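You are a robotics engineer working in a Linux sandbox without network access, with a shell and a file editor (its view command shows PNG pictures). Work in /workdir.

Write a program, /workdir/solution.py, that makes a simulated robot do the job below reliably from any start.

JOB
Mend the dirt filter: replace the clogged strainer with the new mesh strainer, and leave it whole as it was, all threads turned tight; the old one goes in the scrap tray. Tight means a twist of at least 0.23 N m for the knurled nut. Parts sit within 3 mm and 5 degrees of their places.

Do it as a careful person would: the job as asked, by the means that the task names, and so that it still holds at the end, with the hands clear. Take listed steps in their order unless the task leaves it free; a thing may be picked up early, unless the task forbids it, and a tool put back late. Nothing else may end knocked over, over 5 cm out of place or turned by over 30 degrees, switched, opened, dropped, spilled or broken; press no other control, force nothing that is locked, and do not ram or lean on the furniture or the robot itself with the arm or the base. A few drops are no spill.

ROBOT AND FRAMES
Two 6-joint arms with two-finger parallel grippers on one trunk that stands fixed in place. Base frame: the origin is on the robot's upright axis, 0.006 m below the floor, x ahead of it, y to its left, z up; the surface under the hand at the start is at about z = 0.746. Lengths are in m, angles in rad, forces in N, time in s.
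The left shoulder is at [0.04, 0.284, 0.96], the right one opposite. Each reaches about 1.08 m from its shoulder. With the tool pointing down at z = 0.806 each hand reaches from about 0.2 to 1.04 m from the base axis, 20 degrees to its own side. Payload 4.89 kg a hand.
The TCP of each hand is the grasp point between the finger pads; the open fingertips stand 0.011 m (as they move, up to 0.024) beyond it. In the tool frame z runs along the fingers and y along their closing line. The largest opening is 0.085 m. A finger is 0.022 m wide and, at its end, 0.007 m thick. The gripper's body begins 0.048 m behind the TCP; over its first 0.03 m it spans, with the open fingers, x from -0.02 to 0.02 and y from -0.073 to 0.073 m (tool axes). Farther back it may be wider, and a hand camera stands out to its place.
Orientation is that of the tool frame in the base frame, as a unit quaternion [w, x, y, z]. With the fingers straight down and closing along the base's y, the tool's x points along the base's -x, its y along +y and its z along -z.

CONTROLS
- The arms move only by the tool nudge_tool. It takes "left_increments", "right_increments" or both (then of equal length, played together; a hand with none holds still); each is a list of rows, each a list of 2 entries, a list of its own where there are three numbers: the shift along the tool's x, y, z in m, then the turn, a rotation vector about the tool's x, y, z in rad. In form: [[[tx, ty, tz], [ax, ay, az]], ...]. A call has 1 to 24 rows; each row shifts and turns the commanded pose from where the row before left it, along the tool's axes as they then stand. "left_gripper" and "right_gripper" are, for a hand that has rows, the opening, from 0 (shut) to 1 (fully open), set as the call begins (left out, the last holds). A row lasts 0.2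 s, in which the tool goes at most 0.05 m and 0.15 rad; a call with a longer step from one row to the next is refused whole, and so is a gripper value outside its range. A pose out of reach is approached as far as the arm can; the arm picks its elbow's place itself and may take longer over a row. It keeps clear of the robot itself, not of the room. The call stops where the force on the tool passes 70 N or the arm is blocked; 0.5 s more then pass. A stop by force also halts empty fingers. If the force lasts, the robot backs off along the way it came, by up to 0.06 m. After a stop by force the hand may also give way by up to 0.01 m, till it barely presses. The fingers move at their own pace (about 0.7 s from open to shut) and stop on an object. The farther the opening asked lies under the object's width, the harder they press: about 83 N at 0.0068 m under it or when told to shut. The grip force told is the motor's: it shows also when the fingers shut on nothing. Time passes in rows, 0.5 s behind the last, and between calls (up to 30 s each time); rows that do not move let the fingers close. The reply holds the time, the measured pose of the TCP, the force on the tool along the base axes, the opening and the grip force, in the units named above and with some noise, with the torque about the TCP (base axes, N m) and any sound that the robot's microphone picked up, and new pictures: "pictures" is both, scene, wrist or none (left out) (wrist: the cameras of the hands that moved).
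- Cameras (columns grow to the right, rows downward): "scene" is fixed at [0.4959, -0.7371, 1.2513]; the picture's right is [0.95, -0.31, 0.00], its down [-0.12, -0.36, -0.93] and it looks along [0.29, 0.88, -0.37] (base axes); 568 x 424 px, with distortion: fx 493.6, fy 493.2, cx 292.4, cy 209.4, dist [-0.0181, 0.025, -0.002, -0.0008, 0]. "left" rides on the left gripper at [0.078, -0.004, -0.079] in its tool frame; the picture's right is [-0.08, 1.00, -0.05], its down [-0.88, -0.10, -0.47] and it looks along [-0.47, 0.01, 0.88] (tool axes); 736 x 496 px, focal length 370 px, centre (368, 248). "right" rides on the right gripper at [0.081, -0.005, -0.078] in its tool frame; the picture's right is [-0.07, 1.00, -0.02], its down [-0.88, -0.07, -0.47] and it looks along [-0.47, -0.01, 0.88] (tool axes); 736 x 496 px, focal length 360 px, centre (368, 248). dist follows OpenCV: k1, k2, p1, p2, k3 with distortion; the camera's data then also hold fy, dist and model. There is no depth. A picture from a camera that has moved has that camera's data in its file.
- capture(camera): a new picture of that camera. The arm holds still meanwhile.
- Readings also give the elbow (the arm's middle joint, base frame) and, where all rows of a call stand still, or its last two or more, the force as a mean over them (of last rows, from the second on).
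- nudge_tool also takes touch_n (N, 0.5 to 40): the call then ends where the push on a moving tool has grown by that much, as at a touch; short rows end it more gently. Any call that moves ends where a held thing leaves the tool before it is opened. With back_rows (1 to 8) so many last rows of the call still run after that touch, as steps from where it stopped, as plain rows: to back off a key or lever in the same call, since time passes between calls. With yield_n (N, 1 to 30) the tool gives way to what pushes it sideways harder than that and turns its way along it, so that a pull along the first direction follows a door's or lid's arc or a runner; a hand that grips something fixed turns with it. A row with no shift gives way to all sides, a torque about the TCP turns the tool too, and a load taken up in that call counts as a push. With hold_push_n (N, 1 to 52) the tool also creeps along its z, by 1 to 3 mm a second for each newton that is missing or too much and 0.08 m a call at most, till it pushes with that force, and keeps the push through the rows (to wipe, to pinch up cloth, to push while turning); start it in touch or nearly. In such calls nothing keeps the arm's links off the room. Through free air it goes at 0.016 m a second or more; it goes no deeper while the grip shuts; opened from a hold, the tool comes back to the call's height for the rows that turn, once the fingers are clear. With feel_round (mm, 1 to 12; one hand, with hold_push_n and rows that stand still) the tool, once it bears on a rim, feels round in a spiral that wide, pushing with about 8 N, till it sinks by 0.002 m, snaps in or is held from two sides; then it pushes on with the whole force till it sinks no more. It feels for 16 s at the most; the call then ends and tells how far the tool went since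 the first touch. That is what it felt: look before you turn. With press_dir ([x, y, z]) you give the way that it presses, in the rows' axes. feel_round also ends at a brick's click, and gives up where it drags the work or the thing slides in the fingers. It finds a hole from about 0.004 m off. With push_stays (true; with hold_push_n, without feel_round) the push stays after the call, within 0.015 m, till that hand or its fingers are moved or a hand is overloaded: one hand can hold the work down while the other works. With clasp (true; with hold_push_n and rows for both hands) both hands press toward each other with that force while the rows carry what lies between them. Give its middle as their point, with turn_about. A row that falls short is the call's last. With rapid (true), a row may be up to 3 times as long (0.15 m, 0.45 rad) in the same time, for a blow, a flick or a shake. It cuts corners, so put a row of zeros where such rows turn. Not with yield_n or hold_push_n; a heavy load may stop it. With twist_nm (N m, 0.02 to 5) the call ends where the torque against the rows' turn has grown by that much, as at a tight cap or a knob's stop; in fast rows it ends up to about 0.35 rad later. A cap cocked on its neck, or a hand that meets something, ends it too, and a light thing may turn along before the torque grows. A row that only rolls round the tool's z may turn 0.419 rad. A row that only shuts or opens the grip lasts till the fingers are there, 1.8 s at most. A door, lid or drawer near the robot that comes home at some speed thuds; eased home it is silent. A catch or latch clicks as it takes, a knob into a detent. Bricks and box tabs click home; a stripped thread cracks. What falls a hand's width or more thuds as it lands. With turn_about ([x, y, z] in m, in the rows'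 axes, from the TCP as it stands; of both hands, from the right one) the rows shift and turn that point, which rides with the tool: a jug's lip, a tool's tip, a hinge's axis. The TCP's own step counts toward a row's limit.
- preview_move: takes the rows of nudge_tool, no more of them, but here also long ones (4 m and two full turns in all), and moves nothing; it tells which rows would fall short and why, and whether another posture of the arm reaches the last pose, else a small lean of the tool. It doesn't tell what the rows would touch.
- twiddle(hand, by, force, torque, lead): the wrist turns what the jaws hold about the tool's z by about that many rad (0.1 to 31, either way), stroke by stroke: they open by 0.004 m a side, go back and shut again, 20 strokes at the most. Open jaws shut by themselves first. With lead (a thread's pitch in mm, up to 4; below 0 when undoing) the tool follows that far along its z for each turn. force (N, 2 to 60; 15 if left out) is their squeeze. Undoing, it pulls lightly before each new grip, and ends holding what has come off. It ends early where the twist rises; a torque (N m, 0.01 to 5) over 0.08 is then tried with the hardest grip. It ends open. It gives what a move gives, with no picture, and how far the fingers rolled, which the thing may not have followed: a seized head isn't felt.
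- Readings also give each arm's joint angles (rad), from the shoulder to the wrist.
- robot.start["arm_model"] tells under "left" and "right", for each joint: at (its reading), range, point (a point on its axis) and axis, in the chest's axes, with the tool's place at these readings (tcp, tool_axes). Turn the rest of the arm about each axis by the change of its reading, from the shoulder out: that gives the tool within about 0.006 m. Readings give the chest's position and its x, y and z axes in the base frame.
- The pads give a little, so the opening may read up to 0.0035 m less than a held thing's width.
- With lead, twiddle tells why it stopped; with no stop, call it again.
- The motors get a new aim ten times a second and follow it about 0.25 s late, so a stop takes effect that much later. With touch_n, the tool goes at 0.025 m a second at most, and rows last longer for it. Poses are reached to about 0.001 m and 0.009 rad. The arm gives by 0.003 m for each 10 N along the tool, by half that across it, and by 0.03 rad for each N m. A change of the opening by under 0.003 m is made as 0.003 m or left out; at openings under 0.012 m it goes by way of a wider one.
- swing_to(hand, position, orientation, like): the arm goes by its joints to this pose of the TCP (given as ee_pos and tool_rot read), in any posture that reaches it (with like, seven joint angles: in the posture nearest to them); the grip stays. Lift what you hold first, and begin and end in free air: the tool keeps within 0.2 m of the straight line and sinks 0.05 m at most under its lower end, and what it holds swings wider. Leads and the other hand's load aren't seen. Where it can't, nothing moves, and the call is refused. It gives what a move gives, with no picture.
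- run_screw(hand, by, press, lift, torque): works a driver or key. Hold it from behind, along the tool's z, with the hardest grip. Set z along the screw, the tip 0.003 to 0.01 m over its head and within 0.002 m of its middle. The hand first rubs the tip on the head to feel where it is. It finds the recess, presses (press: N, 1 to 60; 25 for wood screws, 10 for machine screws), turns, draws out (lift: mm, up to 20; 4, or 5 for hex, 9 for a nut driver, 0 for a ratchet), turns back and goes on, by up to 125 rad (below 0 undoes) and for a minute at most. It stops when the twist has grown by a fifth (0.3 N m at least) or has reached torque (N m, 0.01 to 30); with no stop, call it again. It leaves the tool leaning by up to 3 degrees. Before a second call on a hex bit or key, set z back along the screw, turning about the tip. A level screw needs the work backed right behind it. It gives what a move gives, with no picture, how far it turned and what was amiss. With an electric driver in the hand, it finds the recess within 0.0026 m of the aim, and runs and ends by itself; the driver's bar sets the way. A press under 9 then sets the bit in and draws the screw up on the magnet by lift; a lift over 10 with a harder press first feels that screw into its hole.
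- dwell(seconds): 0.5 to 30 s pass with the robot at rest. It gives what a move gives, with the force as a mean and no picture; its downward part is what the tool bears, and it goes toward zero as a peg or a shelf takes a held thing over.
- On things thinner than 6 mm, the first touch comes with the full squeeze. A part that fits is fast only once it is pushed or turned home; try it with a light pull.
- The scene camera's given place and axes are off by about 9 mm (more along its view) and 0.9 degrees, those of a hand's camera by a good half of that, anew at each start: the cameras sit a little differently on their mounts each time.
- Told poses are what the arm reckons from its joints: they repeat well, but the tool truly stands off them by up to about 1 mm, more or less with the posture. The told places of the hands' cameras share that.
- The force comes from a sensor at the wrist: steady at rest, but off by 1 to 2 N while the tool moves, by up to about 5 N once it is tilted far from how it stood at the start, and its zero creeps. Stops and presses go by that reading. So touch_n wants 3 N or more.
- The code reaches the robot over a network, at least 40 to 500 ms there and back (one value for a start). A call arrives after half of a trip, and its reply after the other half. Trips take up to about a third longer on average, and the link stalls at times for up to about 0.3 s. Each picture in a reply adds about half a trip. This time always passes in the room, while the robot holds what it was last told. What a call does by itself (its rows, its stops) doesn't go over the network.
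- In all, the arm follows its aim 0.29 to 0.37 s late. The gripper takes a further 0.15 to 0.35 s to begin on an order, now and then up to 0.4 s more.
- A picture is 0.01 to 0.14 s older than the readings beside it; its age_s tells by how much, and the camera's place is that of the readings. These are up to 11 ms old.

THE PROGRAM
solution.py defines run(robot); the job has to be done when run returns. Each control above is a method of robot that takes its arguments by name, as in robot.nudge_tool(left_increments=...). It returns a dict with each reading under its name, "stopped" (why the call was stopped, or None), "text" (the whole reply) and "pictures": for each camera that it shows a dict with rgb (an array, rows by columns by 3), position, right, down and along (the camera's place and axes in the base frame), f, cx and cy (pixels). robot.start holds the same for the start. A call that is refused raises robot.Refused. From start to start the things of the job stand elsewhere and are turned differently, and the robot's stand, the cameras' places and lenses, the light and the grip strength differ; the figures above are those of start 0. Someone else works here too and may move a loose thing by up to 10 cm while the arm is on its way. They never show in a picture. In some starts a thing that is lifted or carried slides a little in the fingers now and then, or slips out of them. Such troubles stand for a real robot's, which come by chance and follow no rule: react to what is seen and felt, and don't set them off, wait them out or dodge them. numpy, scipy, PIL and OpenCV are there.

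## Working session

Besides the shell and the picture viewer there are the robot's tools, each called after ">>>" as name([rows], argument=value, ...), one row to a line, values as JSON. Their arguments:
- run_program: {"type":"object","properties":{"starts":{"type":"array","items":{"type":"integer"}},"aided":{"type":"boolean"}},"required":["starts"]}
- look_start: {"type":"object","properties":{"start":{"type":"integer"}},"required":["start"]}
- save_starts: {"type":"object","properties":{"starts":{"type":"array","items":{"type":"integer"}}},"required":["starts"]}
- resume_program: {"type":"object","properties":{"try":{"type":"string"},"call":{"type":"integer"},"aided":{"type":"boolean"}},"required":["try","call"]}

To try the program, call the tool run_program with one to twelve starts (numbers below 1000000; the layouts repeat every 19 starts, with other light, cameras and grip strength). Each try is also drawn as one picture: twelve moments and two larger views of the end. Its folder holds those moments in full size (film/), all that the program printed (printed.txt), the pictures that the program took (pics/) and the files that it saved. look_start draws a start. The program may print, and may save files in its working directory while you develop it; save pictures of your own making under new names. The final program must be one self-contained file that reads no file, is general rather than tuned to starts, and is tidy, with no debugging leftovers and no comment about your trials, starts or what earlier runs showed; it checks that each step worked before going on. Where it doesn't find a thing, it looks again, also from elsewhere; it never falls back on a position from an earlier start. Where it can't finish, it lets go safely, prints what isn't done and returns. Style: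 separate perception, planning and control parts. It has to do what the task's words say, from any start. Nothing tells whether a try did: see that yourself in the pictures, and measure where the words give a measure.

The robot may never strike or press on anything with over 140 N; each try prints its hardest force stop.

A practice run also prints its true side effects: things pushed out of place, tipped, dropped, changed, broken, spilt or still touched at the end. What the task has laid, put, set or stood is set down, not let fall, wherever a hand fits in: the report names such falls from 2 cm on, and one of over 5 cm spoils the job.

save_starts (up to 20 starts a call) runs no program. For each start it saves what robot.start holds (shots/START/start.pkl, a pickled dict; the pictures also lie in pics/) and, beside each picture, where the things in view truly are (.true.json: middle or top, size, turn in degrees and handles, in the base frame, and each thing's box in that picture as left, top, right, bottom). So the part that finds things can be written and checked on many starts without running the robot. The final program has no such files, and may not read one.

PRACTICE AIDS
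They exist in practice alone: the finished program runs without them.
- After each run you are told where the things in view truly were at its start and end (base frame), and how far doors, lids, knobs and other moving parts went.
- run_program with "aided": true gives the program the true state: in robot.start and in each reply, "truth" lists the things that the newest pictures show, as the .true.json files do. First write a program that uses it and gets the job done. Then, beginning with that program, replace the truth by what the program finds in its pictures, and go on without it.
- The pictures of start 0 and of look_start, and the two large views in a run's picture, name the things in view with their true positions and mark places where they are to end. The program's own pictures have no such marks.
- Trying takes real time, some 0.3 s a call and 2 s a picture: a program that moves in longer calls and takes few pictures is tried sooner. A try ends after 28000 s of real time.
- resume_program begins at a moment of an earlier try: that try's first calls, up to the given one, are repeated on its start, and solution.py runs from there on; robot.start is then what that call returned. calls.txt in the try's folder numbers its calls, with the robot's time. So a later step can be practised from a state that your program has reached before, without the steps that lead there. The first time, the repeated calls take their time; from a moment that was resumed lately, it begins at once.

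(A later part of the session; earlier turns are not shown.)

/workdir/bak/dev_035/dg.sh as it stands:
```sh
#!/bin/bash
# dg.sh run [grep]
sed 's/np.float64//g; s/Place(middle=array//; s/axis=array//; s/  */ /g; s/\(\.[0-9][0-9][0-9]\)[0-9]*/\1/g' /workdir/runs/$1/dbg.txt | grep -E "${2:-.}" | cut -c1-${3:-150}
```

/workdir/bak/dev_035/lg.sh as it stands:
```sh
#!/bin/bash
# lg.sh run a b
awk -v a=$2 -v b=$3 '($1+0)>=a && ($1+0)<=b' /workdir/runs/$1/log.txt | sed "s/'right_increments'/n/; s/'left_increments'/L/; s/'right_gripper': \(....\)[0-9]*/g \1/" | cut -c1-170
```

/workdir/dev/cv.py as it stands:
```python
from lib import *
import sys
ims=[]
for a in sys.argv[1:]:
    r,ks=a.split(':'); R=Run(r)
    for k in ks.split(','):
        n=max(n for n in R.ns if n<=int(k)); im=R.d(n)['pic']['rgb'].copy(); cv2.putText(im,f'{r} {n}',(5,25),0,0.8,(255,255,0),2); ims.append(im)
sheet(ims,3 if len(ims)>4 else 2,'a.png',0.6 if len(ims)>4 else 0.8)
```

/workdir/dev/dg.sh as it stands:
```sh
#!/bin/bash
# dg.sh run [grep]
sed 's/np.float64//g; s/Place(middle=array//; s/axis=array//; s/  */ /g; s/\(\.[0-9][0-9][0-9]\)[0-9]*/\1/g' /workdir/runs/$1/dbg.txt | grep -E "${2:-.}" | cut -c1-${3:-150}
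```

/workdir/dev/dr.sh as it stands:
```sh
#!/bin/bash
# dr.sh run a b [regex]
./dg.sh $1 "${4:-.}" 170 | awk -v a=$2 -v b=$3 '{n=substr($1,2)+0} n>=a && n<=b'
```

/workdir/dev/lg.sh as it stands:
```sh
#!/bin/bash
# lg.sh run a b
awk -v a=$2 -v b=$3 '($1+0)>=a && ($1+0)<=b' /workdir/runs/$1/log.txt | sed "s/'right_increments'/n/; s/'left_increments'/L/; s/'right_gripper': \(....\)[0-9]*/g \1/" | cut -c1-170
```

View /workdir/runs/039_start70/film.png

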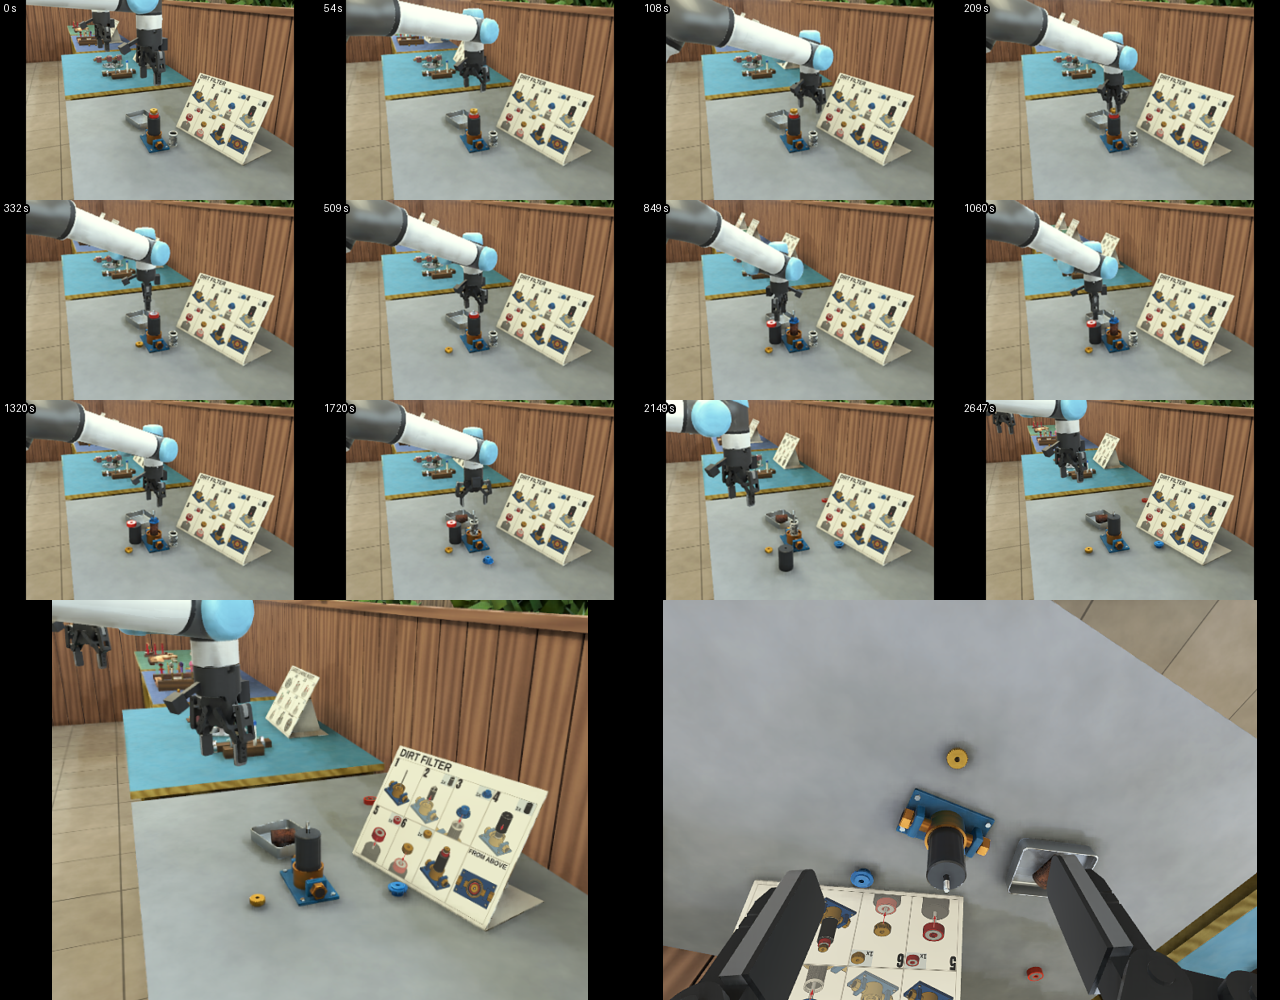

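```bash
cd /workdir/dev && ./dr.sh 039_start70 640 712; ./lg.sh 039_start70 655 682; python3 cv.py 039_start70:257,324,658,661,668,671,684,694,710
```

```text
[644 1818s] on rod insert 0.136 0.971 ERR [-0.5 0.1 -0.2] tilt 0/0
[648 1827s] felt insert -0.102
[655 1838s] approach bowl 0.666 ERR [-16.2 -0.9 6.1] tilt 0/0
[658 1842s] approach bowl 0.671 ERR [-16. -1. 6.1] tilt 0/0
[661 1847s] approach bowl 0.649 ERR [-16.4 -1. 6.1] tilt 0/0
[662 1849s] flip bowl 0.649 0.139
[666 1855s] !! call [0.622, -0.034, 0.815] thud []
[667 1855s] JUMP magnet ring since 661 [0.623, -0.034, 0.832] -> [1.098, 0.225, 0.764] 83
[667 1855s] hold bowl [-0.5 0. 25.6] 0.27 seen [-11. 0.2 -12.1] -4.337e-19 0.052 17.3 ERR [-16.2 -4.6 6.1] tilt 0/0
[671 1862s] in hand bowl [-0.796 -0. 1.069 ] 2.504e-17 0.560 ERR [ 64.4 -55.3 168. ] tilt 0/0 TRUESLIDE [ 62.3 71.7 162. ]
[674 1866s] SLID bowl [-0.5 0. -6.4] 2.504e-17 0.610 ERR [ 64.8 -55.2 170.1] tilt 0/0 TRUESLIDE [ 0. 0. -4.3]
[679 1875s] push bowl 81 [ 0.212 -0.240] [-0.8 0.9 -0.9]
[680 1881s] !! call [0.699, -0.087, 0.885] stopped in row 3 (right hand): it sank and bears again, or is held from two sides; the com None []
[681 1882s] push bowl 32.9 [-2.7 -1.7] [-1.3 0.1 0.5]
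[684 1885s] SLID bowl [13.4 -0. 2.3] 6.361e-15 0.644 ERR [ 48.8 -60.5 83.5] tilt 1/0 TRUESLIDE [ -4.5 0.7 -84.2]
[689 1894s] push bowl 32.5 [2.9 1.4] [-3.7 -1.2 0.5]
[690 1902s] !! call [0.714, -0.082, 0.882] stopped in row 3 (right hand): it sank and bears again, or is held from two sides; the com None []
[691 1903s] push bowl 28.1 [-0.452 -0.741] [0. 1. 1.4]
[694 1906s] in hand bowl [ 0.273 -0. -0.032] 1.272e-14 0.545 ERR [ 63.9 -56.3 80.9] tilt 0/0 TRUESLIDE [17.9 -0.8 -2.6]
[696 1910s] push bowl 27.9 [0.084 0.206] [-0.3 1.3 0.3]
[698 1929s] push bowl 26.8 [ 0.895 -0.348] [ 0. 1.1 -1.8]
[701 1932s] in hand bowl [-0.133 -0. -0.324] 1.272e-14 0.589 ERR [ 64.9 -55.4 80.4] tilt 1/0
[703 1935s] TROUBLE the bowl does not go down the rod
[708 1948s] !! call [0.816, -0.211, 0.823] thud []
[710 1949s] in hand bowl [-0.342 0. 0.230] 3.181e-14 0.548 ERR [ 165.6 -185. 18.7] tilt 0/0 TRUESLIDE [ 58.5 154.3 -62. ]
656 t1840.0 p[0.6234, -0.0342, 0.8601] f[-0.6, 0.0, 0.1] tz0.04 gap0.0732 0.1 {'touch_n': 5, n: 2} off [-0.6  0.3  0.7] [ 1. -4.  3.] | 
657 t1841.5 p[0.6235, -0.0342, 0.8602] f[-0.5, 0.1, 0.0] tz0.04 gap0.0732 0.0 {n: 2} off [-0.7  0.3  0.6] [ 0. -2.  3.] | 
659 t1845.3 p[0.6236, -0.0343, 0.8153] f[0.0, 1.2, 0.1] tz0.05 gap0.0732 0.0 {'touch_n': 5, n: 10} off [-0.6  0.3  0.5] [ 1. -4.  3.] | 
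660 t1846.7 p[0.6236, -0.0343, 0.8155] f[-0.3, 1.3, 0.0] tz0.05 gap0.0732 0.0 {n: 2} off [-0.6  0.3  0.3] [ 0. -2.  3.] | 
662 t1848.8 p[0.6236, -0.0343, 0.8155] f[-0.4, 1.3, -0.1] tz0.05 gap0.0732 0.0 {'touch_n': 5, n: 1} off [-1.   0.3  0.3] [ 0. -2.  3.] | 
663 t1850.0 p[0.6236, -0.0343, 0.8155] f[-0.3, 1.1, 0.0] tz0.04 gap0.0732 0.0 {n: 1} off [-1.   0.3  0.3] [ 0. -2.  3.] | 
664 t1851.2 p[0.6224, -0.0337, 0.8156] f[-0.6, 0.9, -0.2] tz0.04 gap0.0732 0.1 {n: 1} off [-0.4 -0.2  0.2] [ 0. -2.  3.] | 
665 t1853.3 p[0.6223, -0.0348, 0.8158] f[0.2, 0.7, -0.2] tz0.04 gap0.0524 17.3 {n: 1, g 0.58} off [-0.3  0.9 -0. ] [ 0. -2.  3.] | 
666 t1854.7 p[0.6223, -0.0348, 0.8157] f[-0.5, 0.0, 0.3] tz0.03 gap0.0524 17.3 {n: 2} off [-0.3  0.9  0.1] [ 0. -2.  3.] | 
668 t1857.2 p[0.6224, -0.0343, 0.842] f[-0.4, 0.7, -0.9] tz0.01 gap0.0524 17.7 {n: 2} off [-0.4  0.4  0. ] [ 1. -4.  3.] | 
669 t1860.8 p[0.7029, -0.0855, 0.9779] f[-0.1, 0.1, -0.5] tz0.03 gap0.0524 17.4 {n: 13} off [0.  0.4 0.1] [-0. -0.  3.] | 
670 t1862.2 p[0.7029, -0.0855, 0.9776] f[-0.2, 0.1, -0.9] tz0.03 gap0.0524 17.0 {n: 2} off [0.  0.4 0.4] [-0. -0.  3.] | 
672 t1864.5 p[0.7028, -0.0855, 0.9731] f[0.0, 1.2, -0.2] tz0.03 gap0.0524 17.1 {n: 1} off [0.1 0.4 0.9] [ 0. -2.  3.] | 
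673 t1865.9 p[0.7029, -0.0855, 0.9733] f[-0.1, 1.1, -0.1] tz0.04 gap0.0524 17.3 {n: 2} off [0.  0.4 0.7] [-0. -0.  3.] | 
675 t1868.2 p[0.7025, -0.0862, 0.9632] f[-0.4, -0.3, 0.1] tz0.04 gap0.0524 17.0 {n: 1} off [-0.1  0.9  0.4] [-0. -0.  3.] | 
676 t1869.5 p[0.7025, -0.086, 0.9632] f[-0.8, -0.1, 0.3] tz0.04 gap0.0524 17.2 {n: 1} off [-0.1  1.3  0.4] [-0. -0.  3.] | 
677 t1870.8 p[0.7025, -0.0846, 0.9629] f[-0.7, 0.3, -0.2] tz0.03 gap0.0524 17.4 {n: 1} off [-0.1  0.3  0.7] [-0. -0.  3.] | 
678 t1872.1 p[0.7025, -0.0846, 0.9629] f[-0.9, 0.4, -0.2] tz0.03 gap0.0524 17.8 {n: 1} off [-0.1 -0.1  0.7] [-0. -0.  3.] | 
679 t1875.2 p[0.7027, -0.0855, 0.9332] f[-0.8, 0.9, -0.9] tz0.04 gap0.0524 16.8 {'touch_n': 7, n: 24} off [-0.3  0.8  0. ] [ 0. -2.  3.] | stopped in row 10 (right hand):
680 t1881.0 p[0.6998, -0.087, 0.8851] f[-1.1, 0.1, 0.5] tz0.04 gap0.0521 17.0 {'hold_push_n': 8, 'feel_round': 4, 'press_dir': [-0.0019796887578274074, 1.8563776167940277
681 t1882.5 p[0.6999, -0.0869, 0.8851] f[-1.3, 0.1, 0.5] tz0.03 gap0.0521 16.4 {'touch_n': 7, n: 10} off [-0.1 -0.1  0. ] [-0. -0. -0.] | stopped in row 3 (right hand): t
682 t1883.7 p[0.7, -0.0868, 0.889] f[-0.3, 0.2, -1.2] tz0.02 gap0.0521 17.0 {n: 1} off [-0.2 -0.2  0.1] [-0.  0. -0.] | 
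```

View /workdir/pics/a.png

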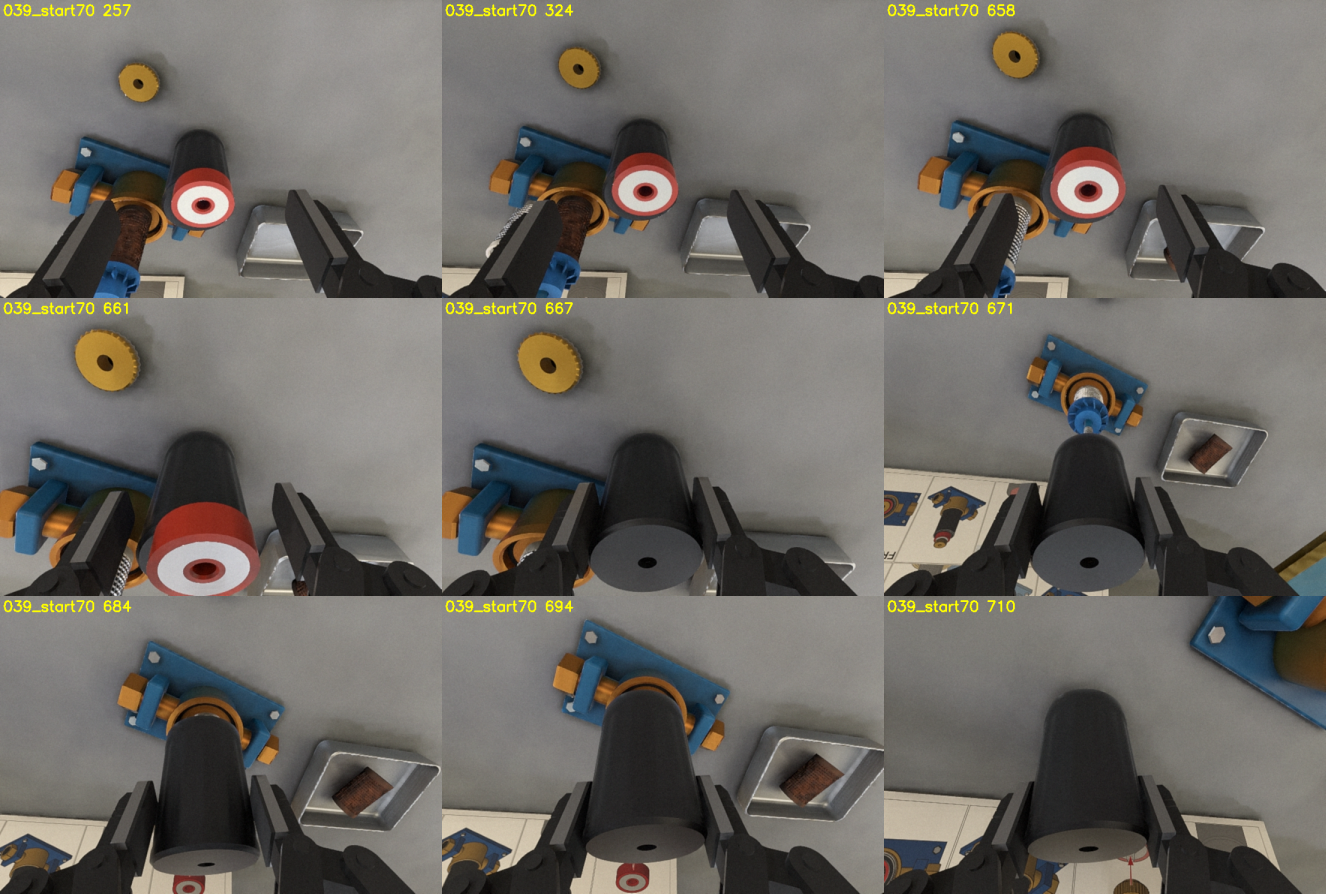

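```bash
cd /workdir/dev && cat x_e.py; ./dg.sh 037_start40 'calib|table|set down|hold bowl' 260; ./lg.sh 037_start40 170 182
```

```text
def run(robot):
    arm=Arm(robot,'right'); c=arm.pos.copy()
    for i in range(22):
        arm.screw(c,0.035,0.0); t=[]
        for k in range(4):
            arm.rest(); t.append(arm.torque[2])
        if i%3==0: SPY.capture(camera='right')
        print(i,'roll %.1f'%np.degrees(arm.kin.roll(arm.pos,arm.rot)),np.array(t),arm.squeeze,SPY.T['knurled nut']['yaw'] if i%3==0 else '')
        if np.mean(t)>1.0: break
    arm.jaws(0.046); SPY.capture(camera='right'); print(SPY.T['knurled nut']['yaw'])
    print(robot.dwell(seconds=1)['text'])
[31 47s] calib [ 0.632 -0.092 0.917] 0.198 [ 4.7 -5.5 -3. 4.8 2.1 20.5]
[34 54s] calib [ 0.632 -0.092 0.917] 0.147 [(0.004), (-0.006), (-0.003), (0.002), (0.004), (0.015)]
[58 100s] table 0.75 0.748 1.061 Block(foot=array([0.629, 0.134, 0.75 ]), heading=(1.570), half=array([0.072, 0.057]), height=0.03, rounding=0.0) Block(foot=array([ 1.01 , -0.290, 0.75 ]), heading=(1.089), half=array([0.09 , 0.282]), height=(0.25), rounding=0.
[128 259s] set down nut [0.615 0.915 0.268] ([ 0.507, -0.092, 0.758]), ([ 0.001, -0.001, 1. ]))
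[154 304s] hold bowl [ 0. -0. 26.1] 0.85 seen [ 0.091 0.000 -0.085] 0 0.059 36.3 ERR [-0.3 0.4 7.6] tilt 0/0
[162 318s] set down bowl [ 1.5 -0.3 0. ] ([0.497, 0.012, 0.801]), ([0.000, 0.000, 1. ]))
[200 372s] set down insert [ 0.257 0.864 -0.003] ([ 0.627, -0.257, 0.761]), ([-0.001, -0.000, 1. ]))
[232 423s] set down old strainer [0.568 0.468 0.508] ([0.629, 0.134, 0.785]), ([0.001, 0.000, 1. ]))
[367 627s] hold bowl [-0.2 -0.2 26.1] 0.87 seen [-0.348 -0.007 0.358] -2.168e-19 0.059 36.5 ERR [-0.5 -0.4 7.9] tilt 0/0
170 t332.2 p[0.6241, -0.0962, 0.9664] f[0.5, -1.4, -0.3] tz0.01 gap0.0851 0.2 {n: 24, g 1.0} off [-1.3  0.2  0.4] [-0. -3.  1.] | 
171 t333.2 p[0.6334, -0.0926, 0.9573] f[0.1, -1.0, -0.2] tz0.02 gap0.0851 0.0 {n: 2, g 1.0} off [-1.1 -0.3  0.9] [ 0. -4. -3.] | 
172 t334.3 p[0.6334, -0.0927, 0.9574] f[0.0, -0.8, -0.3] tz0.02 gap0.0851 0.0 {n: 2} off [-1.1 -0.2  0.8] [ 0. -4. -3.] | 
174 t339.9 p[0.6332, -0.0925, 0.9577] f[0.2, -1.4, -0.6] tz0.0 gap0.0851 0.0 {n: 24, g 1.0} off [-0.9 -0.4  0.5] [-4. -6.  4.] | 
175 t341.2 p[0.6333, -0.0926, 0.9577] f[0.0, -1.7, -0.5] tz0.0 gap0.0851 0.1 {n: 3, g 1.0} off [-1.  -0.3  0.5] [ 0. -2.  1.] | 
176 t342.3 p[0.6333, -0.0926, 0.9578] f[0.1, -1.3, -0.2] tz0.0 gap0.0851 0.0 {n: 2} off [-1.  -0.3  0.4] [ 0. -2.  1.] | 
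178 t344.6 p[0.6327, -0.0937, 0.947] f[0.5, -1.3, -0.1] tz0.01 gap0.0436 0.0 {n: 1, g 0.51} off [-0.4  0.8  1. ] [-2. -2.  1.] | 
179 t347.7 p[0.6333, -0.093, 0.8901] f[0.4, -0.8, -0.3] tz0.03 gap0.0436 0.1 {'touch_n': 6, n: 12} off [-1.   0.1  0.7] [-2. -2.  1.] | 
180 t348.6 p[0.6334, -0.093, 0.8902] f[0.2, -0.9, -0.3] tz0.02 gap0.0436 0.1 {n: 1} off [-1.1  0.1  0.6] [-2. -2.  1.] | 
181 t349.4 p[0.6321, -0.0928, 0.89] f[0.4, -1.0, -0.1] tz0.01 gap0.0436 0.0 {n: 1} off [-0.4  0.   0.8] [-2. -2.  1.] | 
182 t350.9 p[0.632, -0.0928, 0.8901] f[0.5, -1.0, -0.2] tz0.0 gap0.0257 45.2 {n: 1, g 0.24} off [-0.3  0.   0.7] [ 0. -2.  3.] | 
```

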